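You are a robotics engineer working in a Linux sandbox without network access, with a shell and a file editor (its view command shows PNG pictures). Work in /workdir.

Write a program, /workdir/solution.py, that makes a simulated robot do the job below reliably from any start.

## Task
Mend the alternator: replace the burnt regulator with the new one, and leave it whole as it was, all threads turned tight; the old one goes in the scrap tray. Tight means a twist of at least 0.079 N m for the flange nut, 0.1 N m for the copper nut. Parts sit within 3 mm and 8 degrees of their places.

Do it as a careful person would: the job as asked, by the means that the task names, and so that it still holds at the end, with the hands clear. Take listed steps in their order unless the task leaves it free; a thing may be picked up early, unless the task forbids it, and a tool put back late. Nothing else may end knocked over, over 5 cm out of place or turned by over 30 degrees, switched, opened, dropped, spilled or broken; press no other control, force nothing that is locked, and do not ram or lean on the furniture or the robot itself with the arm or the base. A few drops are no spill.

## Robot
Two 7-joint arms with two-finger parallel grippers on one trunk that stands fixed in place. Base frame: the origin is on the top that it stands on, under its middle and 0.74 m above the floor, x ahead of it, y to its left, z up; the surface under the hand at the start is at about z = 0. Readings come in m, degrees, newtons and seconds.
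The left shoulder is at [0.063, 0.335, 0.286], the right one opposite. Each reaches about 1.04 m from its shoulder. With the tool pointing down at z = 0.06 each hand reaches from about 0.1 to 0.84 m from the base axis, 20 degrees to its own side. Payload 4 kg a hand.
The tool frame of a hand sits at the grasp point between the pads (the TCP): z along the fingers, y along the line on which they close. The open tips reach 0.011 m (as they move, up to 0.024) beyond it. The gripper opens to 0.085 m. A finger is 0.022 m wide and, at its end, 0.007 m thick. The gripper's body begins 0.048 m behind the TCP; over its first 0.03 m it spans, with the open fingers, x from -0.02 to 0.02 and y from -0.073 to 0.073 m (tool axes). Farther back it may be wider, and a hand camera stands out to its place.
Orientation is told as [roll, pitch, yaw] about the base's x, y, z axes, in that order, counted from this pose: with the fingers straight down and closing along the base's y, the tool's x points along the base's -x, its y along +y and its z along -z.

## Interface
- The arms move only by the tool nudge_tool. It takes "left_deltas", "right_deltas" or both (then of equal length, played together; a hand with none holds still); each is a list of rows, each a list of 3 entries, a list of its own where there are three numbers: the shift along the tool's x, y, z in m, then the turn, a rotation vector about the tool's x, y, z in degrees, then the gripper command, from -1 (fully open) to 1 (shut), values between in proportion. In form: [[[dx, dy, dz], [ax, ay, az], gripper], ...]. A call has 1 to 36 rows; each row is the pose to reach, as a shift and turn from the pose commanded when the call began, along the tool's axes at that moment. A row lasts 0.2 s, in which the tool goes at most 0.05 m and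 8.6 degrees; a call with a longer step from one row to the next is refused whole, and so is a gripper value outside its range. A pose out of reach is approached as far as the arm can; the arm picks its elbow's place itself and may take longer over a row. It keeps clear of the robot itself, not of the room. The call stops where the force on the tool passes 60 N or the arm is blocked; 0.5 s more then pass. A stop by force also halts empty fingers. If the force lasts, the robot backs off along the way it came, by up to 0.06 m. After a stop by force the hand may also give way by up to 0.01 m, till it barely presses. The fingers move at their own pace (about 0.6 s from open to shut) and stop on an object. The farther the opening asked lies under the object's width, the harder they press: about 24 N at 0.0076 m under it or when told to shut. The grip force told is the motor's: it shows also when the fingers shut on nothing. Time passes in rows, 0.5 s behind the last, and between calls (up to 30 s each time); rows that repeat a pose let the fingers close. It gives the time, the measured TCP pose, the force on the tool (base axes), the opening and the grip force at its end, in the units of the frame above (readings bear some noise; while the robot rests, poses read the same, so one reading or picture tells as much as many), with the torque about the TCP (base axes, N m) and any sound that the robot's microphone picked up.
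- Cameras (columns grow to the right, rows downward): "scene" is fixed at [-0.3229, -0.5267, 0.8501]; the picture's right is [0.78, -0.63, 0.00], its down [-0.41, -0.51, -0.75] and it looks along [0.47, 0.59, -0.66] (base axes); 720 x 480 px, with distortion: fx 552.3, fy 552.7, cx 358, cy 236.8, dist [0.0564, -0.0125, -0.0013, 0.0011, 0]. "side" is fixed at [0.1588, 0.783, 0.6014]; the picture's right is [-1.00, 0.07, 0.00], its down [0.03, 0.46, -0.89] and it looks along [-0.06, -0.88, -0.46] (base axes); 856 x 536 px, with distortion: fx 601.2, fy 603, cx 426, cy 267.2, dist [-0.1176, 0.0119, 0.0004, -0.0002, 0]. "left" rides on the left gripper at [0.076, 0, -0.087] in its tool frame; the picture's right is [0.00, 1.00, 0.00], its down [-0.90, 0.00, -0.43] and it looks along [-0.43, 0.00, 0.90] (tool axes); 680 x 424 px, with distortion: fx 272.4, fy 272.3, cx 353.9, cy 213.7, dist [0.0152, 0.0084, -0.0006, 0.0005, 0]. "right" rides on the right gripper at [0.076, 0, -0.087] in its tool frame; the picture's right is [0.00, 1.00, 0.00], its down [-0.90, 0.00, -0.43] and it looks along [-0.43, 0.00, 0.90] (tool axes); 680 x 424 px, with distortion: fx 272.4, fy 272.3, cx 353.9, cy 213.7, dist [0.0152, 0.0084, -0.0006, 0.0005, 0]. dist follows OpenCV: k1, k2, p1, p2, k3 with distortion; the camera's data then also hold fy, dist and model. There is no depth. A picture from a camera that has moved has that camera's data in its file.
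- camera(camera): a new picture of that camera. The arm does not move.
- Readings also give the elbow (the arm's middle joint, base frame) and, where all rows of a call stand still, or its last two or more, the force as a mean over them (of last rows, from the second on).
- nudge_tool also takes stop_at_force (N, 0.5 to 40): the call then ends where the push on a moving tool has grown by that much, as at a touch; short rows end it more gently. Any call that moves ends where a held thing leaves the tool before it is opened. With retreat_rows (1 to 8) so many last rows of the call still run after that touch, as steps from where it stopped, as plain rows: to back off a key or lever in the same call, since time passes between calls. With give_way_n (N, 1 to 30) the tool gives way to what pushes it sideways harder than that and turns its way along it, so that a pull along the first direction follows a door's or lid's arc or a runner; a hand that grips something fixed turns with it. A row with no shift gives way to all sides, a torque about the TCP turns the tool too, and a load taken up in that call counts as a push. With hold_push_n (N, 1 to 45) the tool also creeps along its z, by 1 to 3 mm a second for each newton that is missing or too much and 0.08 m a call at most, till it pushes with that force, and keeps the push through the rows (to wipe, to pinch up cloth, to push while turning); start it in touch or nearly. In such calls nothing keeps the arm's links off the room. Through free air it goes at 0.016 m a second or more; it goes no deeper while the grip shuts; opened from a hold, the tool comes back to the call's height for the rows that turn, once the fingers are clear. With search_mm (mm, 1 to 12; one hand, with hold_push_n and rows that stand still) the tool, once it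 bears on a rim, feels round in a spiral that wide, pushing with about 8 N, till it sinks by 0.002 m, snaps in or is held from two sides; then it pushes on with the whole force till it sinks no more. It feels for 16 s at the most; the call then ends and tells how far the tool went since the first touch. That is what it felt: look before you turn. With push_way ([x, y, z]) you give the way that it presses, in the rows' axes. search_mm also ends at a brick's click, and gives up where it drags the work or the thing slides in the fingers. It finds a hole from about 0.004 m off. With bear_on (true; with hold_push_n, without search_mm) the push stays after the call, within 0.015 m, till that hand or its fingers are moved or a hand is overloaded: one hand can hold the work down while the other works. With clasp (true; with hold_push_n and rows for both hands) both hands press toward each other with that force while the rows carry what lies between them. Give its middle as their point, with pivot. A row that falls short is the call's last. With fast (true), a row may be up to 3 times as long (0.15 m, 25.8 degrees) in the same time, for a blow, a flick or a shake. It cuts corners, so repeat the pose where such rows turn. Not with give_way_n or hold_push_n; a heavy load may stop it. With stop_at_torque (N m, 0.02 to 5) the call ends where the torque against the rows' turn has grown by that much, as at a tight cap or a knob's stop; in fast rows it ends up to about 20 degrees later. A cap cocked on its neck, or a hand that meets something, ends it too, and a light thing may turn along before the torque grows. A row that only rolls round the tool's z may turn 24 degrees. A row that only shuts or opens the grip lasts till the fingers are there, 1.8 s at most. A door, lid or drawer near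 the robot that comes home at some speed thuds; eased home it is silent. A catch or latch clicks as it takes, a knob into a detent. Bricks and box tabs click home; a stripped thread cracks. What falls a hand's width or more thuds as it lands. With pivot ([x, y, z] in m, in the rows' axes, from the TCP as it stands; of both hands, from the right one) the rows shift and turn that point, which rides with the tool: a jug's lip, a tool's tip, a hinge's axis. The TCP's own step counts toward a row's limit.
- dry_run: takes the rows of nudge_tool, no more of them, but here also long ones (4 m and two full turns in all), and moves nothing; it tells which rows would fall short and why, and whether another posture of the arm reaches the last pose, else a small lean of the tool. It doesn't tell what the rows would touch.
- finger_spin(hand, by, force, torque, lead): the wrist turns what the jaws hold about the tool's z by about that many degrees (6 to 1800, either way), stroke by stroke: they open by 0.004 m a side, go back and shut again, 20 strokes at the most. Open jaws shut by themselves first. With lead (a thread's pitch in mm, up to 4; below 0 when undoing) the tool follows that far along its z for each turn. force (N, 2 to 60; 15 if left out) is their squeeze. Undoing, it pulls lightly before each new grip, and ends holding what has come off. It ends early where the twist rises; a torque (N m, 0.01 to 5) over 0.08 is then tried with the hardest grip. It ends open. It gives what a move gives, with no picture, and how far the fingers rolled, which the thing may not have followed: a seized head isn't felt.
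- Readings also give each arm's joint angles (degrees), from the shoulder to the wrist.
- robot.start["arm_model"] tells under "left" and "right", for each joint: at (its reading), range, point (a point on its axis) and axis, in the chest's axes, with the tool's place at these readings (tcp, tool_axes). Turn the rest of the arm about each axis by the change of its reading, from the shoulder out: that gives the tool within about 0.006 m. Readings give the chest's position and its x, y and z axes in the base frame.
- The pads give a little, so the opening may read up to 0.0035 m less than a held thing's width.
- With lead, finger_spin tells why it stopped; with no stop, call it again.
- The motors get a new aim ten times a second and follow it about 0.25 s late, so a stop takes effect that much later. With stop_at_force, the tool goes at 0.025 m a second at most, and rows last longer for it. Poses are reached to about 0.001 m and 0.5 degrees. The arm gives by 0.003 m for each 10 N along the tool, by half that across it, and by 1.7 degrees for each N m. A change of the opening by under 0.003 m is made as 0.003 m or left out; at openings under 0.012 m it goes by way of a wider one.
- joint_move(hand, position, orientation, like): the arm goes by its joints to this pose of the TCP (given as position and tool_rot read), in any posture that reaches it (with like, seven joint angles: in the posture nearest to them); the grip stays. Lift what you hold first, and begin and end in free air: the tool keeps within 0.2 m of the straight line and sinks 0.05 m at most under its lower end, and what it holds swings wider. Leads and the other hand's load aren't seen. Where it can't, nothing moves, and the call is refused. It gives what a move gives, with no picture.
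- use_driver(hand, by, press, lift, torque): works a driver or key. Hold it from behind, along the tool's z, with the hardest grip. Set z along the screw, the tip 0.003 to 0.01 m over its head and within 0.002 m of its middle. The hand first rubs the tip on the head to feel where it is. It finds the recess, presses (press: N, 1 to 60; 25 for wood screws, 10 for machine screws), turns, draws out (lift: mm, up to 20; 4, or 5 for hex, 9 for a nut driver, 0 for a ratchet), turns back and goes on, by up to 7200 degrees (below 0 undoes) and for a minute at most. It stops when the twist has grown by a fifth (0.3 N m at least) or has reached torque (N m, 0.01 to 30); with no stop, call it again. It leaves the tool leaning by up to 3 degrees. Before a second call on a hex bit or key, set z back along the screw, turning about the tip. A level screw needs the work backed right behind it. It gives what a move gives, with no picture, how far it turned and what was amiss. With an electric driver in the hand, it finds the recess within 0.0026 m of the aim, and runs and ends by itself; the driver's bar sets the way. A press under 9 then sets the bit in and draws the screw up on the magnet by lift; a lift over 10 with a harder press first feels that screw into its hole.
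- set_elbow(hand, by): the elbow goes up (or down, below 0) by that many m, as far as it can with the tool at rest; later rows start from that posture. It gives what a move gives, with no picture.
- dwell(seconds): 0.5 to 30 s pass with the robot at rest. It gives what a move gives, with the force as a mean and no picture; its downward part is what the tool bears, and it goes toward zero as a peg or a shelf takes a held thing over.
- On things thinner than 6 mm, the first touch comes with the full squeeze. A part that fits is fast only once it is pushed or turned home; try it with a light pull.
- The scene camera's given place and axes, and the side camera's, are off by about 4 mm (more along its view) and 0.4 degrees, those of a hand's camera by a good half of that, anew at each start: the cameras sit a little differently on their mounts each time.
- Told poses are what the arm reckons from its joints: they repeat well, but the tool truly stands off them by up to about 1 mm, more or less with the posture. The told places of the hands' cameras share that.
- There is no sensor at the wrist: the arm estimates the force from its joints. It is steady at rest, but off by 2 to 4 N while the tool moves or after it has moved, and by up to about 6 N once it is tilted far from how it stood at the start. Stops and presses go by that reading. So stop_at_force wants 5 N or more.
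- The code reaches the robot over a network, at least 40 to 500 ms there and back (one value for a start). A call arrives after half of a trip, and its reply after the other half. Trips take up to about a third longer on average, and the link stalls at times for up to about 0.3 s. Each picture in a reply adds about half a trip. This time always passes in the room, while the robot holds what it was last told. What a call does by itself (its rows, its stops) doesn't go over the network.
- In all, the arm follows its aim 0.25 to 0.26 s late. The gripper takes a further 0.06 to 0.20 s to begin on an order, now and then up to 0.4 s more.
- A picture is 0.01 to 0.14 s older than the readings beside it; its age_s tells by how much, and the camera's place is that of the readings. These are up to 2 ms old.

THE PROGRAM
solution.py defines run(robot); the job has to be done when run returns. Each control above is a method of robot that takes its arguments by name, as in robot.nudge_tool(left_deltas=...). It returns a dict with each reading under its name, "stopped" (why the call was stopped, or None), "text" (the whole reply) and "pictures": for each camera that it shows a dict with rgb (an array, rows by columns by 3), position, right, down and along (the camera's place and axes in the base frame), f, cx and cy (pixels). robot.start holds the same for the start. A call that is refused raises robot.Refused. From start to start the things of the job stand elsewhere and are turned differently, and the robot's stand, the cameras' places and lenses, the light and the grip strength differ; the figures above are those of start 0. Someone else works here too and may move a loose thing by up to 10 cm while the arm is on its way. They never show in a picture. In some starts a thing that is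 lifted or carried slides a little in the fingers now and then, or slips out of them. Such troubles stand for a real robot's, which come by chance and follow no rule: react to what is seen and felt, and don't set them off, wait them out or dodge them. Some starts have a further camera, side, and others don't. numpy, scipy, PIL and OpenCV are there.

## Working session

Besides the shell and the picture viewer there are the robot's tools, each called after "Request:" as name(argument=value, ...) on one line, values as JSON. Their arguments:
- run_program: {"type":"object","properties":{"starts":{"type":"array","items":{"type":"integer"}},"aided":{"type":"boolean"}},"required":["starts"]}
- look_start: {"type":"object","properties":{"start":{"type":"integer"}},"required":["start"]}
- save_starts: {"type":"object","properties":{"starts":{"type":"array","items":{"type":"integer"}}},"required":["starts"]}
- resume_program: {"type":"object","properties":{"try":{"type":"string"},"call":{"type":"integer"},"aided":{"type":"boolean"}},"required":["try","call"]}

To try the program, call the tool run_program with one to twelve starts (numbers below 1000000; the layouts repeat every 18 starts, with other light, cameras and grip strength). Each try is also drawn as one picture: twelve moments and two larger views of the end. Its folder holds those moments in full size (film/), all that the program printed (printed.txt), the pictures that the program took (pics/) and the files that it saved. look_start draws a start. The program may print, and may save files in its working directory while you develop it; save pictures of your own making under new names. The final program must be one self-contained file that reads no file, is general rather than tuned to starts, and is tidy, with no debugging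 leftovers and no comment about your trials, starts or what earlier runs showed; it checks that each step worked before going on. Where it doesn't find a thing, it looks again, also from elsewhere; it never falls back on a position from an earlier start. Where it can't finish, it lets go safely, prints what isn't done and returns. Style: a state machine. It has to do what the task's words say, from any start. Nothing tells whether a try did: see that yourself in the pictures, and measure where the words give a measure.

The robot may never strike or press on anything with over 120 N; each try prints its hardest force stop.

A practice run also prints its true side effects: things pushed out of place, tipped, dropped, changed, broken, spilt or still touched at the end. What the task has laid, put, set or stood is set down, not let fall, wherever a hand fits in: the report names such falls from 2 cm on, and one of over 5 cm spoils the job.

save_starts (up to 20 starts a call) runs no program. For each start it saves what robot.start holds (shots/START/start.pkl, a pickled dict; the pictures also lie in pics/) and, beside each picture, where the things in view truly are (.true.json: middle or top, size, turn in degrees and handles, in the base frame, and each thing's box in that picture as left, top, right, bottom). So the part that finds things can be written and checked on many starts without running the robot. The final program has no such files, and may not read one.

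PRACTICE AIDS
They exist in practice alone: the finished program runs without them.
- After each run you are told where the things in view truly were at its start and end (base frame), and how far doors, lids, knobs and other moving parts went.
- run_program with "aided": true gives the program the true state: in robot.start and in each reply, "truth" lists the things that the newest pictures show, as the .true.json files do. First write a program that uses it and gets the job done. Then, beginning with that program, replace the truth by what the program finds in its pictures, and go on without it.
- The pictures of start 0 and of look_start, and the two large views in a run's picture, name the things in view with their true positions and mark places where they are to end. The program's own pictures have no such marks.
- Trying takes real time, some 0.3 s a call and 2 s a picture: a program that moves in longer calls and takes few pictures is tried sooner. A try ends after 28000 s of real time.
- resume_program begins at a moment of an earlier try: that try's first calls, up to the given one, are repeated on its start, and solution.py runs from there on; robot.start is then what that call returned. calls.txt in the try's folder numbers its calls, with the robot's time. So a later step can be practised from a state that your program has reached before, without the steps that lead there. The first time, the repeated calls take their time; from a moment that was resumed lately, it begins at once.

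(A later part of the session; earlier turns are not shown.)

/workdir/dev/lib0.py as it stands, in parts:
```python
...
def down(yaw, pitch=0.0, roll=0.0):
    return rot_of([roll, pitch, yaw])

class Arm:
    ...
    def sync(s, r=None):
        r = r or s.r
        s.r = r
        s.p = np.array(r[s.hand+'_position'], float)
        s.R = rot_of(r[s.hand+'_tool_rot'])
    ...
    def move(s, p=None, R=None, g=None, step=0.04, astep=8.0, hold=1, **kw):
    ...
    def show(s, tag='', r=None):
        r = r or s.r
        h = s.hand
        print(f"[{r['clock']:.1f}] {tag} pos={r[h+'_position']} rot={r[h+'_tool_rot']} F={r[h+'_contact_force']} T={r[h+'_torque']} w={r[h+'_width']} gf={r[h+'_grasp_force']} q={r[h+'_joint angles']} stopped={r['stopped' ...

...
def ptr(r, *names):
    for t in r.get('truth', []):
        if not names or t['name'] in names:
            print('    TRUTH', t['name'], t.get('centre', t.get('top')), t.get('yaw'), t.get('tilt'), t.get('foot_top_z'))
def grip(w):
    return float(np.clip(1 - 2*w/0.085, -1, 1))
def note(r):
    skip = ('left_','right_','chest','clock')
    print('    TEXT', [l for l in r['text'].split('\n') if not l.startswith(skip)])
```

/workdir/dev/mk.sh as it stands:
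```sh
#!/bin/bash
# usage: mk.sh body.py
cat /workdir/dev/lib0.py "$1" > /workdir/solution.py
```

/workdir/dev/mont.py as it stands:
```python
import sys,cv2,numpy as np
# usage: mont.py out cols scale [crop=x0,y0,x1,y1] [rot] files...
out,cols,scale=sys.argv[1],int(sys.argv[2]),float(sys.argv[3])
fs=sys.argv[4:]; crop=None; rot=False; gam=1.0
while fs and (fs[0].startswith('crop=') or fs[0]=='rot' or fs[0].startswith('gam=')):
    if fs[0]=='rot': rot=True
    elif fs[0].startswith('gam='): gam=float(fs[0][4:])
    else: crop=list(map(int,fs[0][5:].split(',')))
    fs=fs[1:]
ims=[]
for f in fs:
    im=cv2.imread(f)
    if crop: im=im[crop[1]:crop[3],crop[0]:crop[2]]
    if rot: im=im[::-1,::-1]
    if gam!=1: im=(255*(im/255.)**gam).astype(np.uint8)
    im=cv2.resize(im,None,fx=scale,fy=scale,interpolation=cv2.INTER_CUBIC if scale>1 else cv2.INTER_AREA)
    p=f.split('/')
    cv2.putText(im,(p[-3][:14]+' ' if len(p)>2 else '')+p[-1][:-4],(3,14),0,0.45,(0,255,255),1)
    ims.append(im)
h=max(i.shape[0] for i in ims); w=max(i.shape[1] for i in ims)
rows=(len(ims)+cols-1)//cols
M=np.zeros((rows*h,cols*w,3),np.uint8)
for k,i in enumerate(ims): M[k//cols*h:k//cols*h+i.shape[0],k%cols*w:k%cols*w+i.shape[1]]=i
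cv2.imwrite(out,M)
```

Request:
run_program(starts=[0], aided=true)

```text
start 0: the program ran to its end; ended at 152 s after 18 calls; force stops 0; side effects: none; picture: runs/003_start0/film.png
truly, at the start (base frame, m): new regulator middle [0.009, -0.135, 0.012], turned 38.0 degrees; slip ring guard middle [0.148, 0.07, 0.146], turned -90.0 degrees; alternator cover middle [0.15, 0.07, 0.153], turned -90.0 degrees; insulating bush middle [0.185, 0.1, 0.167], turned -90.0 degrees; flange nut middle [0.124, 0.11, 0.165], turned -90.0 degrees; flange nut middle [0.124, 0.03, 0.165], turned -90.0 degrees; copper nut middle [0.185, 0.1, 0.177], turned -90.0 degrees; burnt regulator middle [0.117, 0.07, 0.146], turned -90.0 degrees; scrap top [0.154, -0.165, 0.004], turned -100.0 degrees; alternator leaflet middle [0.423, 0.047, 0.133], turned -106.0 degrees; bearing cap middle [0.385, -0.26, 0.01], turned -92.0 degrees
truly, at the end (base frame, m): new regulator middle [0.009, -0.135, 0.012], turned 38.0 degrees; slip ring guard middle [0.148, 0.07, 0.146], turned -90.0 degrees; alternator cover middle [0.15, 0.07, 0.153], turned -90.0 degrees; insulating bush middle [0.185, 0.1, 0.167], turned -90.0 degrees; flange nut middle [0.124, 0.11, 0.165], turned -90.0 degrees; flange nut middle [0.124, 0.03, 0.165], turned -90.0 degrees; copper nut middle [0.185, 0.1, 0.182], turned -74.0 degrees; burnt regulator middle [0.117, 0.07, 0.146], turned -90.0 degrees; scrap top [0.154, -0.165, 0.004], turned -100.0 degrees; alternator leaflet middle [0.423, 0.047, 0.133], turned -106.0 degrees; scrap tray middle [0.154, -0.165, 0.015], turned -100.0 degrees; bearing cap middle [0.385, -0.26, 0.01], turned -92.0 degrees
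[4.0] above pos=[0.185, 0.1006, 0.2999] rot=[0.1, 0.1, 45.0] F=[0.7, -2.0, 0.2] T=[0.39, 0.32, -0.05] w=0.03 gf=0.1 q=[24.5, -5.3, -32.6, 112.0, -3.1, 72.5, 78.9] stopped=None pics=[]
[5.9] above pos=[0.1854, 0.1003, 0.225] rot=[0.1, 0.2, 44.9] F=[-0.9, 0.7, -0.2] T=[0.07, 0.02, 0.13] w=0.03 gf=0.0 q=[26.1, 0.9, -34.8, 122.4, 0.4, 56.9, 74.1] stopped=None pics=[]
[8.4] at pos=[0.1846, 0.1004, 0.1987] rot=[0.1, 0.2, 44.9] F=[-1.0, 0.2, -1.0] T=[-0.05, 0.14, -0.07] w=0.03 gf=0.0 q=[27.2, 4.0, -35.3, 125.8, 2.7, 51.0, 70.9] stopped=None pics=[]
    TEXT ["left joints allow a turn about the tool's z of: [200.0, -240.0]"]
[10.6] shut pos=[0.185, 0.1001, 0.199] rot=[0.0, 0.2, 44.8] F=[-0.1, -0.6, -0.2] T=[-0.02, 0.13, -0.21] w=0.0144 gf=23.9 q=[27.2, 3.9, -35.3, 125.8, 2.7, 51.0, 71.0] stopped=None pics=[]
    TEXT ["left joints allow a turn about the tool's z of: [200.0, -240.0]"]
    TRUTH copper nut [0.185, 0.1, 0.177] -90.0 0 [0.173, 0.182]
[39.2] spin pos=[0.1851, 0.1001, 0.2002] rot=[0.0, -0.1, -134.9] F=[0.0, -1.8, -0.3] T=[0.42, 0.1, 0.04] w=0.0223 gf=0.1 q=[37.7, 3.2, -24.3, 125.8, 1.6, 51.3, -108.1] stopped=None pics=[]
    TEXT ['fingers rolled: -360.0', 'strokes: 3']
    TRUTH copper nut [0.185, 0.1, 0.179] -74.0 0 [0.174, 0.183]
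[77.0] spin pos=[0.1851, 0.1004, 0.201] rot=[0.2, 0.1, -134.6] F=[0.4, 0.4, -1.0] T=[0.0, 0.11, -0.03] w=0.0211 gf=0.1 q=[37.1, 3.0, -25.0, 125.8, 1.7, 51.4, -108.6] stopped=None pics=[]
    TEXT ['fingers rolled: -360.0', 'strokes: 3']
    TRUTH copper nut [0.185, 0.1, 0.18] -74.0 0 [0.175, 0.184]
[114.1] spin pos=[0.1853, 0.1003, 0.2024] rot=[0.1, 0.6, -134.6] F=[-0.8, -0.7, -0.8] T=[0.18, -0.13, -0.1] w=0.0211 gf=0.0 q=[37.0, 3.1, -25.7, 125.5, 2.4, 51.9, -109.6] stopped=None pics=[]
    TEXT ['fingers rolled: -360.0', 'strokes: 3']
    TRUTH copper nut [0.185, 0.1, 0.181] -75.0 0 [0.177, 0.186]
[151.4] spin pos=[0.1851, 0.1, 0.2037] rot=[-0.1, 0.8, -134.4] F=[0.8, -2.7, -1.5] T=[0.6, 0.18, 0.0] w=0.0211 gf=0.1 q=[37.4, 3.1, -25.7, 125.1, 2.7, 52.5, -110.3] stopped=None pics=[]
    TEXT ['fingers rolled: -360.0', 'strokes: 3']
    TRUTH copper nut [0.185, 0.1, 0.182] -74.0 0 [0.178, 0.187]
```

```bash
cd /workdir; cat runs/003_start0/printed.txt; ls runs/003_start0/pics/*png
```

```text
[4.0] above pos=[0.185, 0.1006, 0.2999] rot=[0.1, 0.1, 45.0] F=[0.7, -2.0, 0.2] T=[0.39, 0.32, -0.05] w=0.03 gf=0.1 q=[24.5, -5.3, -32.6, 112.0, -3.1, 72.5, 78.9] stopped=None pics=[]
[5.9] above pos=[0.1854, 0.1003, 0.225] rot=[0.1, 0.2, 44.9] F=[-0.9, 0.7, -0.2] T=[0.07, 0.02, 0.13] w=0.03 gf=0.0 q=[26.1, 0.9, -34.8, 122.4, 0.4, 56.9, 74.1] stopped=None pics=[]
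[8.4] at pos=[0.1846, 0.1004, 0.1987] rot=[0.1, 0.2, 44.9] F=[-1.0, 0.2, -1.0] T=[-0.05, 0.14, -0.07] w=0.03 gf=0.0 q=[27.2, 4.0, -35.3, 125.8, 2.7, 51.0, 70.9] stopped=None pics=[]
    TEXT ["left joints allow a turn about the tool's z of: [200.0, -240.0]"]
[10.6] shut pos=[0.185, 0.1001, 0.199] rot=[0.0, 0.2, 44.8] F=[-0.1, -0.6, -0.2] T=[-0.02, 0.13, -0.21] w=0.0144 gf=23.9 q=[27.2, 3.9, -35.3, 125.8, 2.7, 51.0, 71.0] stopped=None pics=[]
    TEXT ["left joints allow a turn about the tool's z of: [200.0, -240.0]"]
    TRUTH copper nut [0.185, 0.1, 0.177] -90.0 0 [0.173, 0.182]
[39.2] spin pos=[0.1851, 0.1001, 0.2002] rot=[0.0, -0.1, -134.9] F=[0.0, -1.8, -0.3] T=[0.42, 0.1, 0.04] w=0.0223 gf=0.1 q=[37.7, 3.2, -24.3, 125.8, 1.6, 51.3, -108.1] stopped=None pics=[]
    TEXT ['fingers rolled: -360.0', 'strokes: 3']
    TRUTH copper nut [0.185, 0.1, 0.179] -74.0 0 [0.174, 0.183]
[77.0] spin pos=[0.1851, 0.1004, 0.201] rot=[0.2, 0.1, -134.6] F=[0.4, 0.4, -1.0] T=[0.0, 0.11, -0.03] w=0.0211 gf=0.1 q=[37.1, 3.0, -25.0, 125.8, 1.7, 51.4, -108.6] stopped=None pics=[]
    TEXT ['fingers rolled: -360.0', 'strokes: 3']
    TRUTH copper nut [0.185, 0.1, 0.18] -74.0 0 [0.175, 0.184]
[114.1] spin pos=[0.1853, 0.1003, 0.2024] rot=[0.1, 0.6, -134.6] F=[-0.8, -0.7, -0.8] T=[0.18, -0.13, -0.1] w=0.0211 gf=0.0 q=[37.0, 3.1, -25.7, 125.5, 2.4, 51.9, -109.6] stopped=None pics=[]
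    TEXT ['fingers rolled: -360.0', 'strokes: 3']
    TRUTH copper nut [0.185, 0.1, 0.181] -75.0 0 [0.177, 0.186]
[151.4] spin pos=[0.1851, 0.1, 0.2037] rot=[-0.1, 0.8, -134.4] F=[0.8, -2.7, -1.5] T=[0.6, 0.18, 0.0] w=0.0211 gf=0.1 q=[37.4, 3.1, -25.7, 125.1, 2.7, 52.5, -110.3] stopped=None pics=[]
    TEXT ['fingers rolled: -360.0', 'strokes: 3']
    TRUTH copper nut [0.185, 0.1, 0.182] -74.0 0 [0.178, 0.187]
runs/003_start0/pics/000_left.png
runs/003_start0/pics/000_right.png
runs/003_start0/pics/000_scene.png
runs/003_start0/pics/000_side.png
runs/003_start0/pics/003_left.png
runs/003_start0/pics/006_left.png
runs/003_start0/pics/008_left.png
runs/003_start0/pics/010_left.png
runs/003_start0/pics/011_side.png
runs/003_start0/pics/015_left.png
runs/003_start0/pics/018_left.png
runs/003_start0/pics/021_left.png
runs/003_start0/pics/024_left.png
```

```bash
cd /workdir; ls -l --time-style=full-iso runs/003_start0 runs/003_start0/pics/*png | cut -c30-; P=runs/003_start0/pics; python3 dev/mont.py tmp/a.png 3 2.2 gam=0.7 crop=230,130,480,400 $P/003_left.png $P/006_left.png $P/008_left.png $P/010_left.png $P/015_left.png $P/024_left.png
```

```text
16 1970-01-01 00:00:00.000000000 +0000 runs/003_start0/pics/000_left.png
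75 1970-01-01 00:00:00.000000000 +0000 runs/003_start0/pics/000_right.png
22 1970-01-01 00:00:00.000000000 +0000 runs/003_start0/pics/000_scene.png
42 1970-01-01 00:00:00.000000000 +0000 runs/003_start0/pics/000_side.png
66 1970-01-01 00:00:00.000000000 +0000 runs/003_start0/pics/003_left.png
43 1970-01-01 00:00:00.000000000 +0000 runs/003_start0/pics/006_left.png
31 1970-01-01 00:00:00.000000000 +0000 runs/003_start0/pics/008_left.png
94 1970-01-01 00:00:00.000000000 +0000 runs/003_start0/pics/010_left.png
19 1970-01-01 00:00:00.000000000 +0000 runs/003_start0/pics/011_side.png
09 1970-01-01 00:00:00.000000000 +0000 runs/003_start0/pics/015_left.png
34 1970-01-01 00:00:00.000000000 +0000 runs/003_start0/pics/018_left.png
42 1970-01-01 00:00:00.000000000 +0000 runs/003_start0/pics/021_left.png
69 1970-01-01 00:00:00.000000000 +0000 runs/003_start0/pics/024_left.png



334 1970-01-01 00:00:00.000000000 +0000 calls.txt
096 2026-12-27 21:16:03.281392184 +0000 film
315 1970-01-01 00:00:00.000000000 +0000 film.png
096 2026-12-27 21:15:47.050517206 +0000 pics
162 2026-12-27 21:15:47.061391408 +0000 printed.txt
572 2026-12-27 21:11:47.778443264 +0000 solution.py
```

View /workdir/tmp/a.png

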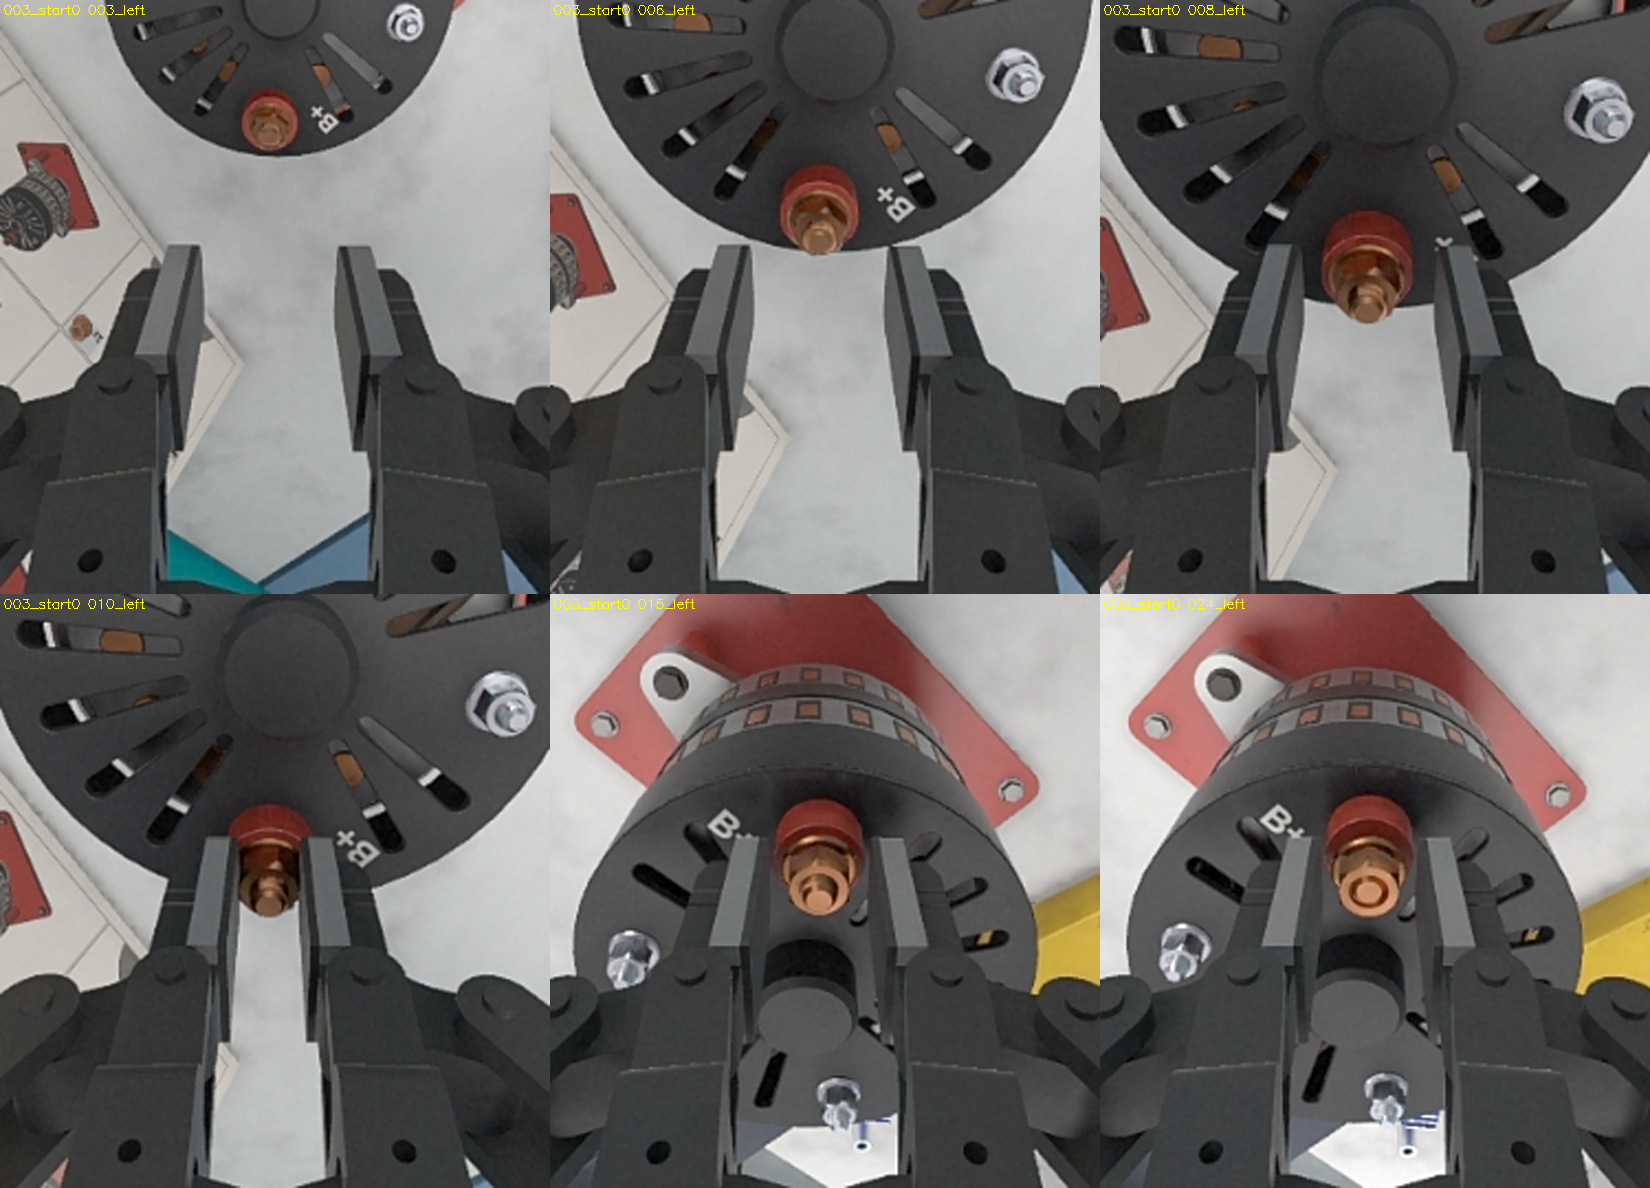

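```bash
cd /workdir; cat >> dev/lib0.py <<'EOF'

def roll(A, deg, dz, g, step=24.0, pre=(), post=(), **kw):
    n = max(1, math.ceil(abs(deg)/step))
    rows = [[[0,0,0],[0,0,0],float(x)] for x in pre]
    rows += [[[0,0,dz*(i+1)/n],[0,0,deg*(i+1)/n],float(g)] for i in range(n)]
    rows += [[[0,0,dz],[0,0,deg],float(x)] for x in post]
    r = A.robot.nudge_tool(**{A.hand+'_deltas':rows}, **kw)
    A.g = rows[-1][2]
    A.r = r
    if r['stopped']: A.sync(r)
    else:
        A.p = A.p + A.R@[0,0,dz]; A.R = A.R@Rot.from_rotvec([0,0,deg],degrees=True).as_matrix()
    return r
EOF
cat > dev/e3.py <<'EOF'

def run(robot):
    s = robot.start
    L = Arm(robot,'left',s); L.g = grip(0.022)
    t0=time.time()
    r = L.move([0.185,0.1,0.2037], down(-135)); L.show('centre'); note(r)
    r = roll(L, -60, 0, grip(0.022)); L.show('back'); note(r)
    for k in range(6):
        kw = dict(fast=True) if k>=3 else {}
        r = L.move(g=1, hold=0); L.show('shut')
        r = roll(L, -300, -0.00104, 1); L.show('turn'); note(r)
        r = L.move(L.p+[0,0,0.002], hold=2); L.show('pull'); ptr(r,'copper nut')
        r = robot.camera(camera='left'); ptr(r,'copper nut')
        if r['left_contact_force'][2] > -2.5: print('free?')
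        r = L.move(L.p-[0,0,0.002], hold=0)
        r = L.move(g=grip(0.022), hold=0); L.show('open')
        try:
            r = roll(L, 300, 0, grip(0.022), step=(60 if k>=4 else 24), **kw); L.show('back')
        except robot.Refused as e:
            print('refused', e)
            r = roll(L, 300, 0, grip(0.022), step=24, **kw); L.show('back')
        print('real', time.time()-t0)
EOF
sed -i 's/r = roll(L, -60, 0, grip(0.022))/r = roll(L, 300, 0, grip(0.022))/' dev/e3.py
dev/mk.sh dev/e3.py
```

```text
(no output)
```

```bash
cd /workdir; sed -i "s/r = roll(L, 300, 0, grip(0.022)); L.show('back'); note(r)/r = roll(L, 240, 0, grip(0.022)); L.show('back'); note(r)/" dev/e3.py; dev/mk.sh dev/e3.py
```

```text
(no output)
```

Request:
resume_program(try="003_start0", call=18, aided=true)

```text
start 0: the program crashed; ended at 166 s after 6 calls; force stops 0; side effects: al battery nut is still touched; picture: runs/004_start0/film.png
truly, at the start (base frame, m): new regulator middle [0.009, -0.135, 0.012], turned 38.0 degrees; slip ring guard middle [0.148, 0.07, 0.146], turned -90.0 degrees; alternator cover middle [0.15, 0.07, 0.153], turned -90.0 degrees; insulating bush middle [0.185, 0.1, 0.167], turned -90.0 degrees; flange nut middle [0.124, 0.11, 0.165], turned -90.0 degrees; flange nut middle [0.124, 0.03, 0.165], turned -90.0 degrees; copper nut middle [0.185, 0.1, 0.177], turned -90.0 degrees; burnt regulator middle [0.117, 0.07, 0.146], turned -90.0 degrees; scrap top [0.154, -0.165, 0.004], turned -100.0 degrees; alternator leaflet middle [0.423, 0.047, 0.133], turned -106.0 degrees; bearing cap middle [0.385, -0.26, 0.01], turned -92.0 degrees
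truly, at the end (base frame, m): new regulator middle [0.009, -0.135, 0.012], turned 38.0 degrees; slip ring guard middle [0.148, 0.07, 0.146], turned -90.0 degrees; alternator cover middle [0.15, 0.07, 0.153], turned -90.0 degrees; insulating bush middle [0.185, 0.1, 0.167], turned -90.0 degrees; flange nut middle [0.124, 0.11, 0.165], turned -90.0 degrees; flange nut middle [0.124, 0.03, 0.165], turned -90.0 degrees; copper nut middle [0.185, 0.1, 0.184], turned -135.0 degrees; burnt regulator middle [0.117, 0.07, 0.146], turned -90.0 degrees; scrap top [0.154, -0.165, 0.004], turned -100.0 degrees; alternator leaflet middle [0.423, 0.047, 0.133], turned -106.0 degrees; scrap tray middle [0.154, -0.165, 0.015], turned -100.0 degrees; bearing cap middle [0.385, -0.26, 0.01], turned -92.0 degrees
[153.1] centre pos=[0.1851, 0.1003, 0.2036] rot=[0.0, -0.2, -134.9] F=[0.7, -2.4, -0.7] T=[0.52, 0.16, 0.03] w=0.0211 gf=0.0 q=[36.5, 2.8, -25.2, 125.4, 1.3, 52.0, -107.7] stopped=None pics=[]
    TEXT ["left joints allow a turn about the tool's z of: [360.0, -60.0]"]
[157.2] back pos=[0.1849, 0.1004, 0.2041] rot=[-0.2, 0.0, -14.9] F=[1.0, -2.5, 0.5] T=[0.48, 0.11, 0.1] w=0.0211 gf=0.1 q=[-0.8, 48.8, -107.8, 124.7, 46.9, 79.1, 68.5] stopped=None pics=[]
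    TEXT ["left joints allow a turn about the tool's z of: [140.0, -300.0]"]
[158.7] shut pos=[0.1848, 0.1004, 0.2041] rot=[-0.1, -0.1, -14.9] F=[0.8, -1.7, 0.7] T=[0.43, 0.07, 0.11] w=0.0127 gf=23.7 q=[-0.8, 48.8, -107.7, 124.7, 46.9, 79.1, 68.5] stopped=None pics=[]
[163.8] turn pos=[0.185, 0.1005, 0.2049] rot=[0.0, -0.1, -74.9] F=[1.4, -1.2, -1.2] T=[0.2, 0.36, 0.02] w=0.0127 gf=23.7 q=[56.1, 1.7, -5.1, 125.9, 0.2, 52.3, -166.4] stopped=None pics=[]
    TEXT ["left joints allow a turn about the tool's z of: [340.0, -10.0]"]
[165.3] pull pos=[0.185, 0.1005, 0.2049] rot=[0.0, -0.1, -75.0] F=[1.5, -1.8, -4.2] T=[0.19, 0.33, 0.03] w=0.0127 gf=23.8 q=[56.1, 1.7, -5.1, 125.9, 0.2, 52.3, -166.3] stopped=None pics=[]
    TRUTH copper nut [0.185, 0.1, 0.184] -135.0 0 [0.179, 0.188]
    TRUTH copper nut [0.185, 0.1, 0.184] -135.0 0 [0.179, 0.188]
Traceback (most recent call last):
  File "solution.py", line 92, in run
    if r['left_contact_force'][2] > -2.5: print('free?')
       ~^^^^^^^^^^^^^^^^^^^^^^
KeyError: 'left_contact_force'
```

```bash
cd /workdir; ls runs; cat runs/004*/printed.txt
```

```text
002_start0
003_start0
004_start0
[153.1] centre pos=[0.1851, 0.1003, 0.2036] rot=[0.0, -0.2, -134.9] F=[0.7, -2.4, -0.7] T=[0.52, 0.16, 0.03] w=0.0211 gf=0.0 q=[36.5, 2.8, -25.2, 125.4, 1.3, 52.0, -107.7] stopped=None pics=[]
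    TEXT ["left joints allow a turn about the tool's z of: [360.0, -60.0]"]
[157.2] back pos=[0.1849, 0.1004, 0.2041] rot=[-0.2, 0.0, -14.9] F=[1.0, -2.5, 0.5] T=[0.48, 0.11, 0.1] w=0.0211 gf=0.1 q=[-0.8, 48.8, -107.8, 124.7, 46.9, 79.1, 68.5] stopped=None pics=[]
    TEXT ["left joints allow a turn about the tool's z of: [140.0, -300.0]"]
[158.7] shut pos=[0.1848, 0.1004, 0.2041] rot=[-0.1, -0.1, -14.9] F=[0.8, -1.7, 0.7] T=[0.43, 0.07, 0.11] w=0.0127 gf=23.7 q=[-0.8, 48.8, -107.7, 124.7, 46.9, 79.1, 68.5] stopped=None pics=[]
[163.8] turn pos=[0.185, 0.1005, 0.2049] rot=[0.0, -0.1, -74.9] F=[1.4, -1.2, -1.2] T=[0.2, 0.36, 0.02] w=0.0127 gf=23.7 q=[56.1, 1.7, -5.1, 125.9, 0.2, 52.3, -166.4] stopped=None pics=[]
    TEXT ["left joints allow a turn about the tool's z of: [340.0, -10.0]"]
[165.3] pull pos=[0.185, 0.1005, 0.2049] rot=[0.0, -0.1, -75.0] F=[1.5, -1.8, -4.2] T=[0.19, 0.33, 0.03] w=0.0127 gf=23.8 q=[56.1, 1.7, -5.1, 125.9, 0.2, 52.3, -166.3] stopped=None pics=[]
    TRUTH copper nut [0.185, 0.1, 0.184] -135.0 0 [0.179, 0.188]
    TRUTH copper nut [0.185, 0.1, 0.184] -135.0 0 [0.179, 0.188]
Traceback (most recent call last):
  File "solution.py", line 92, in run
    if r['left_contact_force'][2] > -2.5: print('free?')
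       ~^^^^^^^^^^^^^^^^^^^^^^
KeyError: 'left_contact_force'
```

```bash
cd /workdir; sed -i "/free?/d" dev/e3.py; sed -i "s/for k in range(6)/for k in range(8)/" dev/e3.py; dev/mk.sh dev/e3.py
```

```text
(no output)
```

Request:
resume_program(try="003_start0", call=18, aided=true)

```text
start 0: the program ran to its end; ended at 293 s after 62 calls; force stops 0; side effects: none; picture: runs/005_start0/film.png
truly, at the start (base frame, m): new regulator middle [0.009, -0.135, 0.012], turned 38.0 degrees; slip ring guard middle [0.148, 0.07, 0.146], turned -90.0 degrees; alternator cover middle [0.15, 0.07, 0.153], turned -90.0 degrees; insulating bush middle [0.185, 0.1, 0.167], turned -90.0 degrees; flange nut middle [0.124, 0.11, 0.165], turned -90.0 degrees; flange nut middle [0.124, 0.03, 0.165], turned -90.0 degrees; copper nut middle [0.185, 0.1, 0.177], turned -90.0 degrees; burnt regulator middle [0.117, 0.07, 0.146], turned -90.0 degrees; scrap top [0.154, -0.165, 0.004], turned -100.0 degrees; alternator leaflet middle [0.423, 0.047, 0.133], turned -106.0 degrees; bearing cap middle [0.385, -0.26, 0.01], turned -92.0 degrees
truly, at the end (base frame, m): new regulator middle [0.009, -0.135, 0.012], turned 38.0 degrees; slip ring guard middle [0.148, 0.07, 0.146], turned -90.0 degrees; alternator cover middle [0.15, 0.07, 0.153], turned -90.0 degrees; insulating bush middle [0.185, 0.1, 0.167], turned -90.0 degrees; flange nut middle [0.124, 0.11, 0.165], turned -90.0 degrees; flange nut middle [0.124, 0.03, 0.165], turned -90.0 degrees; copper nut middle [0.185, 0.1, 0.185], turned 165.0 degrees; burnt regulator middle [0.117, 0.07, 0.146], turned -90.0 degrees; scrap top [0.154, -0.165, 0.004], turned -100.0 degrees; alternator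 leaflet middle [0.423, 0.047, 0.133], turned -106.0 degrees; scrap tray middle [0.154, -0.165, 0.015], turned -100.0 degrees; bearing cap middle [0.385, -0.26, 0.01], turned -92.0 degrees
real 110.06373834609985
[259.8] shut pos=[0.185, 0.1001, 0.2097] rot=[-0.1, 0.1, -14.8] F=[0.4, -2.0, -1.2] T=[0.44, 0.24, 0.08] w=0.0127 gf=24.2 q=[35.4, 2.2, -26.2, 124.6, 1.0, 53.4, 132.5] stopped=None pics=[]
[266.0] turn pos=[0.185, 0.1004, 0.2103] rot=[0.0, 0.0, -74.8] F=[0.1, 0.1, -0.5] T=[0.06, 0.14, 0.08] w=0.0127 gf=23.8 q=[42.9, 1.7, -18.7, 124.8, 0.7, 53.5, -167.2] stopped=None pics=[]
    TEXT ["left joints allow a turn about the tool's z of: [340.0, 0.0]"]
[267.4] pull pos=[0.1853, 0.1003, 0.2128] rot=[0.1, -0.1, -75.0] F=[-0.7, -0.7, -1.2] T=[0.19, -0.02, 0.03] w=0.0127 gf=23.7 q=[42.8, 1.5, -18.7, 124.5, 0.6, 54.1, -166.9] stopped=None pics=[]
    TRUTH copper nut [0.185, 0.1, 0.188] -135.0 0 [0.184, 0.193]
    TRUTH copper nut [0.185, 0.1, 0.188] -135.0 0 [0.184, 0.193]
[270.1] open pos=[0.185, 0.1004, 0.2104] rot=[0.0, 0.0, -75.0] F=[-0.7, -2.2, -1.6] T=[0.48, -0.03, 0.02] w=0.0223 gf=0.0 q=[42.9, 1.7, -18.7, 124.7, 0.7, 53.6, -167.0] stopped=None pics=[]
refused row 1 steps farther than a row can; nothing moved
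[275.7] back pos=[0.1851, 0.0996, 0.2105] rot=[-0.4, 0.1, -15.0] F=[-0.7, -1.4, 0.3] T=[0.35, -0.04, 0.06] w=0.0223 gf=0.0 q=[-1.9, 47.5, -107.9, 123.9, 45.6, 78.8, 70.5] stopped=None pics=[]
real 126.16070103645325
[276.9] shut pos=[0.1849, 0.0998, 0.2106] rot=[0.1, -0.1, -14.7] F=[-0.3, -0.1, 0.7] T=[0.24, 0.02, 0.02] w=0.0127 gf=23.8 q=[-1.5, 47.1, -107.5, 123.7, 45.5, 78.9, 70.2] stopped=None pics=[]
[282.2] turn pos=[0.1853, 0.1002, 0.2115] rot=[0.0, -0.1, -74.7] F=[-0.1, -2.2, 0.7] T=[0.51, 0.15, -0.06] w=0.0127 gf=23.8 q=[38.9, 1.8, -22.6, 124.5, 0.8, 53.7, -167.3] stopped=None pics=[]
    TEXT ["left joints allow a turn about the tool's z of: [340.0, 0.0]"]
[283.6] pull pos=[0.1853, 0.1003, 0.2135] rot=[0.0, -0.1, -74.8] F=[0.5, -1.3, 0.7] T=[0.38, 0.24, 0.01] w=0.0127 gf=23.8 q=[38.9, 1.6, -22.6, 124.3, 0.7, 54.2, -167.0] stopped=None pics=[]
    TRUTH copper nut [0.185, 0.1, 0.188] 165.0 0 [0.183, 0.192]
    TRUTH copper nut [0.185, 0.1, 0.188] 165.0 0 [0.183, 0.192]
[286.3] open pos=[0.1853, 0.1003, 0.2118] rot=[0.0, -0.1, -74.9] F=[0.4, -2.5, 0.2] T=[0.57, 0.13, 0.06] w=0.0223 gf=0.1 q=[38.9, 1.7, -22.6, 124.5, 0.8, 53.9, -167.1] stopped=None pics=[]
refused row 1 steps farther than a row can; nothing moved
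[292.8] back pos=[0.1853, 0.1004, 0.2117] rot=[0.0, -0.2, -14.9] F=[-0.9, 0.6, -1.7] T=[0.15, -0.16, -0.07] w=0.0223 gf=0.1 q=[28.1, 2.2, -33.9, 124.3, 1.7, 53.8, 131.9] stopped=None pics=[]
real 143.18294763565063
```

```bash
cd /workdir; ls runs; grep -v TEXT runs/005*/printed.txt
```

```text
002_start0
003_start0
004_start0
005_start0
[153.1] centre pos=[0.1853, 0.1003, 0.2037] rot=[0.0, -0.2, -134.9] F=[0.7, -2.4, -0.7] T=[0.52, 0.16, 0.03] w=0.0211 gf=0.1 q=[36.5, 2.8, -25.2, 125.4, 1.3, 52.0, -107.7] stopped=None pics=[]
[157.2] back pos=[0.185, 0.0996, 0.2029] rot=[0.0, -0.1, -15.0] F=[0.6, -1.7, 1.0] T=[0.37, 0.09, 0.13] w=0.0211 gf=0.0 q=[-0.1, 49.4, -107.8, 124.6, 47.3, 79.7, 67.9] stopped=None pics=[]
[158.7] shut pos=[0.1851, 0.1, 0.2033] rot=[0.2, -0.1, -14.8] F=[1.2, 0.2, 1.3] T=[0.37, 0.11, 0.1] w=0.0127 gf=23.7 q=[-0.1, 49.2, -107.7, 124.6, 47.2, 79.8, 67.8] stopped=None pics=[]
[163.8] turn pos=[0.1851, 0.1003, 0.2045] rot=[0.0, -0.2, -74.6] F=[1.1, -1.3, -1.1] T=[0.17, 0.3, 0.02] w=0.0127 gf=23.7 q=[45.7, 2.1, -15.8, 125.6, 0.7, 52.2, -167.3] stopped=None pics=[]
[165.3] pull pos=[0.1851, 0.1003, 0.2045] rot=[0.0, -0.2, -74.8] F=[1.4, -2.2, -7.4] T=[0.15, 0.27, 0.04] w=0.0127 gf=23.8 q=[45.7, 2.1, -15.8, 125.6, 0.7, 52.2, -167.2] stopped=None pics=[]
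    TRUTH copper nut [0.185, 0.1, 0.184] -135.0 0 [0.179, 0.188]
    TRUTH copper nut [0.185, 0.1, 0.184] -135.0 0 [0.179, 0.188]
[168.0] open pos=[0.1851, 0.1002, 0.2045] rot=[0.0, -0.1, -74.8] F=[1.4, -1.3, -1.0] T=[0.15, 0.34, 0.02] w=0.0223 gf=0.1 q=[45.7, 2.1, -15.8, 125.6, 0.7, 52.2, -167.2] stopped=None pics=[]
[173.0] back pos=[0.1855, 0.0998, 0.2041] rot=[0.1, 0.0, -15.0] F=[-1.5, 0.5, -1.0] T=[-0.02, -0.14, -0.04] w=0.0223 gf=0.0 q=[5.4, 59.2, -114.8, 124.5, 51.1, 90.5, 58.1] stopped=None pics=[]
real 20.774752140045166
[174.4] shut pos=[0.1854, 0.1001, 0.2044] rot=[0.2, 0.0, -14.8] F=[-0.9, 1.9, -0.2] T=[0.1, -0.1, -0.06] w=0.0127 gf=23.7 q=[5.4, 59.0, -114.8, 124.4, 51.0, 90.5, 57.9] stopped=None pics=[]
[179.4] turn pos=[0.1851, 0.1002, 0.2059] rot=[0.1, -0.2, -74.8] F=[0.0, -2.2, -2.3] T=[0.41, 0.01, -0.06] w=0.0127 gf=23.6 q=[58.7, 1.6, -2.6, 125.9, 0.2, 52.4, -166.6] stopped=None pics=[]
[180.8] pull pos=[0.1851, 0.1002, 0.2059] rot=[0.1, -0.2, -75.0] F=[0.4, -3.1, -8.6] T=[0.37, 0.03, -0.04] w=0.0127 gf=23.3 q=[58.5, 1.6, -2.8, 125.9, 0.2, 52.4, -166.4] stopped=None pics=[]
    TRUTH copper nut [0.185, 0.1, 0.185] 165.0 0 [0.18, 0.189]
    TRUTH copper nut [0.185, 0.1, 0.185] 165.0 0 [0.18, 0.189]
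[183.6] open pos=[0.1851, 0.1002, 0.2059] rot=[0.1, -0.2, -75.0] F=[-0.8, -1.8, -1.9] T=[0.35, -0.09, -0.09] w=0.0223 gf=0.1 q=[58.5, 1.6, -2.8, 125.9, 0.2, 52.4, -166.4] stopped=None pics=[]
[189.6] back pos=[0.1848, 0.0998, 0.2059] rot=[-0.2, 0.0, -14.8] F=[-1.0, -1.7, -0.9] T=[0.32, -0.04, -0.04] w=0.0223 gf=0.1 q=[6.8, 5.3, -57.2, 124.6, 5.5, 52.5, 127.6] stopped=None pics=[]
real 39.13851046562195
[191.1] shut pos=[0.1849, 0.1004, 0.206] rot=[0.0, 0.0, -14.7] F=[-0.7, 1.5, 0.0] T=[0.23, -0.13, -0.04] w=0.0127 gf=23.7 q=[7.0, 5.4, -57.0, 124.5, 5.6, 52.7, 127.4] stopped=None pics=[]
[197.1] turn pos=[0.1848, 0.1002, 0.2062] rot=[0.3, 0.0, -74.6] F=[1.2, -1.2, -0.4] T=[0.42, 0.17, 0.09] w=0.0127 gf=24.3 q=[55.9, 1.7, -5.8, 125.7, 0.6, 52.6, -167.5] stopped=None pics=[]
[198.6] pull pos=[0.1847, 0.1002, 0.2084] rot=[0.3, 0.0, -74.8] F=[0.9, -0.8, -1.5] T=[0.4, 0.12, 0.11] w=0.0127 gf=24.0 q=[55.8, 1.5, -5.8, 125.4, 0.6, 53.0, -167.3] stopped=None pics=[]
    TRUTH copper nut [0.185, 0.1, 0.187] 105.0 0 [0.182, 0.192]
    TRUTH copper nut [0.185, 0.1, 0.187] 105.0 0 [0.182, 0.191]
[201.3] open pos=[0.1847, 0.1003, 0.2065] rot=[0.1, -0.2, -74.8] F=[0.6, -0.4, -0.9] T=[0.36, 0.06, 0.09] w=0.0223 gf=0.0 q=[55.6, 1.6, -5.7, 125.7, 0.2, 52.5, -166.7] stopped=None pics=[]
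[207.4] back pos=[0.1845, 0.0999, 0.2063] rot=[-0.2, -0.1, -14.7] F=[-0.9, 0.0, 1.0] T=[0.11, -0.05, 0.14] w=0.0223 gf=0.0 q=[42.5, 2.1, -19.2, 125.4, 0.8, 52.4, 132.6] stopped=None pics=[]
real 59.049479722976685
[208.6] shut pos=[0.1845, 0.1001, 0.2063] rot=[-0.1, -0.1, -14.6] F=[-1.3, 1.0, 0.4] T=[0.15, -0.17, 0.13] w=0.0127 gf=23.6 q=[42.5, 2.1, -19.2, 125.4, 0.8, 52.5, 132.4] stopped=None pics=[]
[214.8] turn pos=[0.1848, 0.1003, 0.2076] rot=[0.2, 0.0, -74.7] F=[1.1, 1.4, -0.2] T=[0.06, 0.01, -0.05] w=0.0127 gf=24.4 q=[48.4, 1.8, -13.4, 125.3, 0.8, 52.9, -167.5] stopped=None pics=[]
[216.2] pull pos=[0.1848, 0.1001, 0.2099] rot=[0.2, -0.1, -74.9] F=[0.1, 0.5, -0.1] T=[-0.04, 0.0, -0.05] w=0.0127 gf=23.7 q=[48.3, 1.6, -13.3, 125.0, 0.7, 53.4, -167.1] stopped=None pics=[]
    TRUTH copper nut [0.185, 0.099, 0.189] 45.0 0 [0.184, 0.193]
    TRUTH copper nut [0.185, 0.1, 0.188] 45.0 0 [0.184, 0.193]
[218.9] open pos=[0.1848, 0.1004, 0.208] rot=[0.2, 0.0, -74.9] F=[-0.5, 0.1, -0.7] T=[-0.02, -0.01, -0.03] w=0.0223 gf=0.0 q=[48.3, 1.8, -13.4, 125.3, 0.7, 53.0, -167.2] stopped=None pics=[]
[224.0] back pos=[0.1849, 0.1004, 0.2079] rot=[-0.2, 0.0, -15.0] F=[-0.6, -0.9, 0.5] T=[0.18, 0.08, 0.01] w=0.0223 gf=0.0 q=[0.9, 52.1, -110.6, 124.2, 48.1, 83.2, 65.3] stopped=None pics=[]
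real 77.7685866355896
[225.2] shut pos=[0.1852, 0.1, 0.2077] rot=[0.0, 0.0, -14.7] F=[0.3, 0.4, 0.3] T=[0.15, 0.11, 0.04] w=0.0127 gf=23.8 q=[1.0, 52.0, -110.3, 124.1, 48.1, 83.2, 65.1] stopped=None pics=[]
[230.3] turn pos=[0.1851, 0.1, 0.2083] rot=[-0.1, 0.1, -74.5] F=[-1.0, -0.3, 0.6] T=[0.15, -0.08, 0.04] w=0.0127 gf=23.5 q=[46.3, 2.0, -15.1, 124.9, 0.6, 53.3, -167.3] stopped=None pics=[]
[231.7] pull pos=[0.1854, 0.0998, 0.2107] rot=[-0.1, 0.1, -74.7] F=[-1.3, 0.3, 0.8] T=[-0.01, -0.12, 0.01] w=0.0127 gf=23.4 q=[46.2, 1.7, -15.2, 124.7, 0.5, 53.8, -167.0] stopped=None pics=[]
    TRUTH copper nut [0.185, 0.1, 0.188] -15.0 0 [0.183, 0.193]
    TRUTH copper nut [0.185, 0.1, 0.188] -15.0 0 [0.183, 0.192]
[234.4] open pos=[0.185, 0.1, 0.2085] rot=[-0.1, 0.1, -74.7] F=[-1.8, -0.5, 0.7] T=[0.19, -0.15, 0.08] w=0.0223 gf=0.1 q=[46.3, 2.0, -15.2, 124.9, 0.6, 53.3, -167.1] stopped=None pics=[]
refused row 1 steps farther than a row can; nothing moved
[240.7] back pos=[0.1851, 0.1001, 0.2083] rot=[-0.2, 0.2, -14.9] F=[0.2, -2.2, -1.8] T=[0.31, 0.21, 0.02] w=0.0223 gf=0.1 q=[-10.8, 14.9, -82.9, 123.9, 17.7, 55.4, 112.8] stopped=None pics=[]
real 94.32453608512878
[241.9] shut pos=[0.1849, 0.1, 0.2083] rot=[-0.1, 0.2, -14.7] F=[0.8, -2.5, -1.2] T=[0.36, 0.35, 0.02] w=0.0127 gf=23.7 q=[-10.5, 14.8, -82.7, 123.9, 17.6, 55.5, 112.6] stopped=None pics=[]
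[247.8] turn pos=[0.1851, 0.1001, 0.2094] rot=[0.0, 0.1, -75.1] F=[0.8, -2.1, -0.5] T=[0.47, 0.2, 0.05] w=0.0127 gf=23.1 q=[47.2, 1.9, -14.3, 124.8, 0.6, 53.5, -166.8] stopped=None pics=[]
[249.2] pull pos=[0.1853, 0.1, 0.2116] rot=[0.0, 0.1, -74.6] F=[0.5, -0.2, -0.6] T=[0.15, 0.2, 0.12] w=0.0127 gf=23.7 q=[47.1, 1.6, -14.3, 124.6, 0.5, 54.0, -167.1] stopped=None pics=[]
    TRUTH copper nut [0.185, 0.1, 0.188] -75.0 0 [0.184, 0.193]
    TRUTH copper nut [0.185, 0.1, 0.188] -75.0 0 [0.183, 0.193]
[252.0] open pos=[0.1854, 0.1001, 0.2095] rot=[0.0, 0.1, -74.6] F=[0.5, 0.5, -0.2] T=[0.1, 0.13, 0.05] w=0.0223 gf=0.1 q=[47.1, 1.8, -14.3, 124.8, 0.6, 53.5, -167.2] stopped=None pics=[]
refused row 1 steps farther than a row can; nothing moved
[258.4] back pos=[0.1849, 0.0999, 0.2096] rot=[-0.1, 0.1, -15.0] F=[0.5, -2.5, -1.5] T=[0.5, 0.21, 0.05] w=0.0223 gf=0.1 q=[35.4, 2.2, -26.3, 124.6, 1.0, 53.4, 132.7] stopped=None pics=[]
real 110.06373834609985
[259.8] shut pos=[0.185, 0.1001, 0.2097] rot=[-0.1, 0.1, -14.8] F=[0.4, -2.0, -1.2] T=[0.44, 0.24, 0.08] w=0.0127 gf=24.2 q=[35.4, 2.2, -26.2, 124.6, 1.0, 53.4, 132.5] stopped=None pics=[]
[266.0] turn pos=[0.185, 0.1004, 0.2103] rot=[0.0, 0.0, -74.8] F=[0.1, 0.1, -0.5] T=[0.06, 0.14, 0.08] w=0.0127 gf=23.8 q=[42.9, 1.7, -18.7, 124.8, 0.7, 53.5, -167.2] stopped=None pics=[]
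[267.4] pull pos=[0.1853, 0.1003, 0.2128] rot=[0.1, -0.1, -75.0] F=[-0.7, -0.7, -1.2] T=[0.19, -0.02, 0.03] w=0.0127 gf=23.7 q=[42.8, 1.5, -18.7, 124.5, 0.6, 54.1, -166.9] stopped=None pics=[]
    TRUTH copper nut [0.185, 0.1, 0.188] -135.0 0 [0.184, 0.193]
    TRUTH copper nut [0.185, 0.1, 0.188] -135.0 0 [0.184, 0.193]
[270.1] open pos=[0.185, 0.1004, 0.2104] rot=[0.0, 0.0, -75.0] F=[-0.7, -2.2, -1.6] T=[0.48, -0.03, 0.02] w=0.0223 gf=0.0 q=[42.9, 1.7, -18.7, 124.7, 0.7, 53.6, -167.0] stopped=None pics=[]
refused row 1 steps farther than a row can; nothing moved
[275.7] back pos=[0.1851, 0.0996, 0.2105] rot=[-0.4, 0.1, -15.0] F=[-0.7, -1.4, 0.3] T=[0.35, -0.04, 0.06] w=0.0223 gf=0.0 q=[-1.9, 47.5, -107.9, 123.9, 45.6, 78.8, 70.5] stopped=None pics=[]
real 126.16070103645325
[276.9] shut pos=[0.1849, 0.0998, 0.2106] rot=[0.1, -0.1, -14.7] F=[-0.3, -0.1, 0.7] T=[0.24, 0.02, 0.02] w=0.0127 gf=23.8 q=[-1.5, 47.1, -107.5, 123.7, 45.5, 78.9, 70.2] stopped=None pics=[]
[282.2] turn pos=[0.1853, 0.1002, 0.2115] rot=[0.0, -0.1, -74.7] F=[-0.1, -2.2, 0.7] T=[0.51, 0.15, -0.06] w=0.0127 gf=23.8 q=[38.9, 1.8, -22.6, 124.5, 0.8, 53.7, -167.3] stopped=None pics=[]
[283.6] pull pos=[0.1853, 0.1003, 0.2135] rot=[0.0, -0.1, -74.8] F=[0.5, -1.3, 0.7] T=[0.38, 0.24, 0.01] w=0.0127 gf=23.8 q=[38.9, 1.6, -22.6, 124.3, 0.7, 54.2, -167.0] stopped=None pics=[]
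    TRUTH copper nut [0.185, 0.1, 0.188] 165.0 0 [0.183, 0.192]
    TRUTH copper nut [0.185, 0.1, 0.188] 165.0 0 [0.183, 0.192]
[286.3] open pos=[0.1853, 0.1003, 0.2118] rot=[0.0, -0.1, -74.9] F=[0.4, -2.5, 0.2] T=[0.57, 0.13, 0.06] w=0.0223 gf=0.1 q=[38.9, 1.7, -22.6, 124.5, 0.8, 53.9, -167.1] stopped=None pics=[]
refused row 1 steps farther than a row can; nothing moved
[292.8] back pos=[0.1853, 0.1004, 0.2117] rot=[0.0, -0.2, -14.9] F=[-0.9, 0.6, -1.7] T=[0.15, -0.16, -0.07] w=0.0223 gf=0.1 q=[28.1, 2.2, -33.9, 124.3, 1.7, 53.8, 131.9] stopped=None pics=[]
real 143.18294763565063
```

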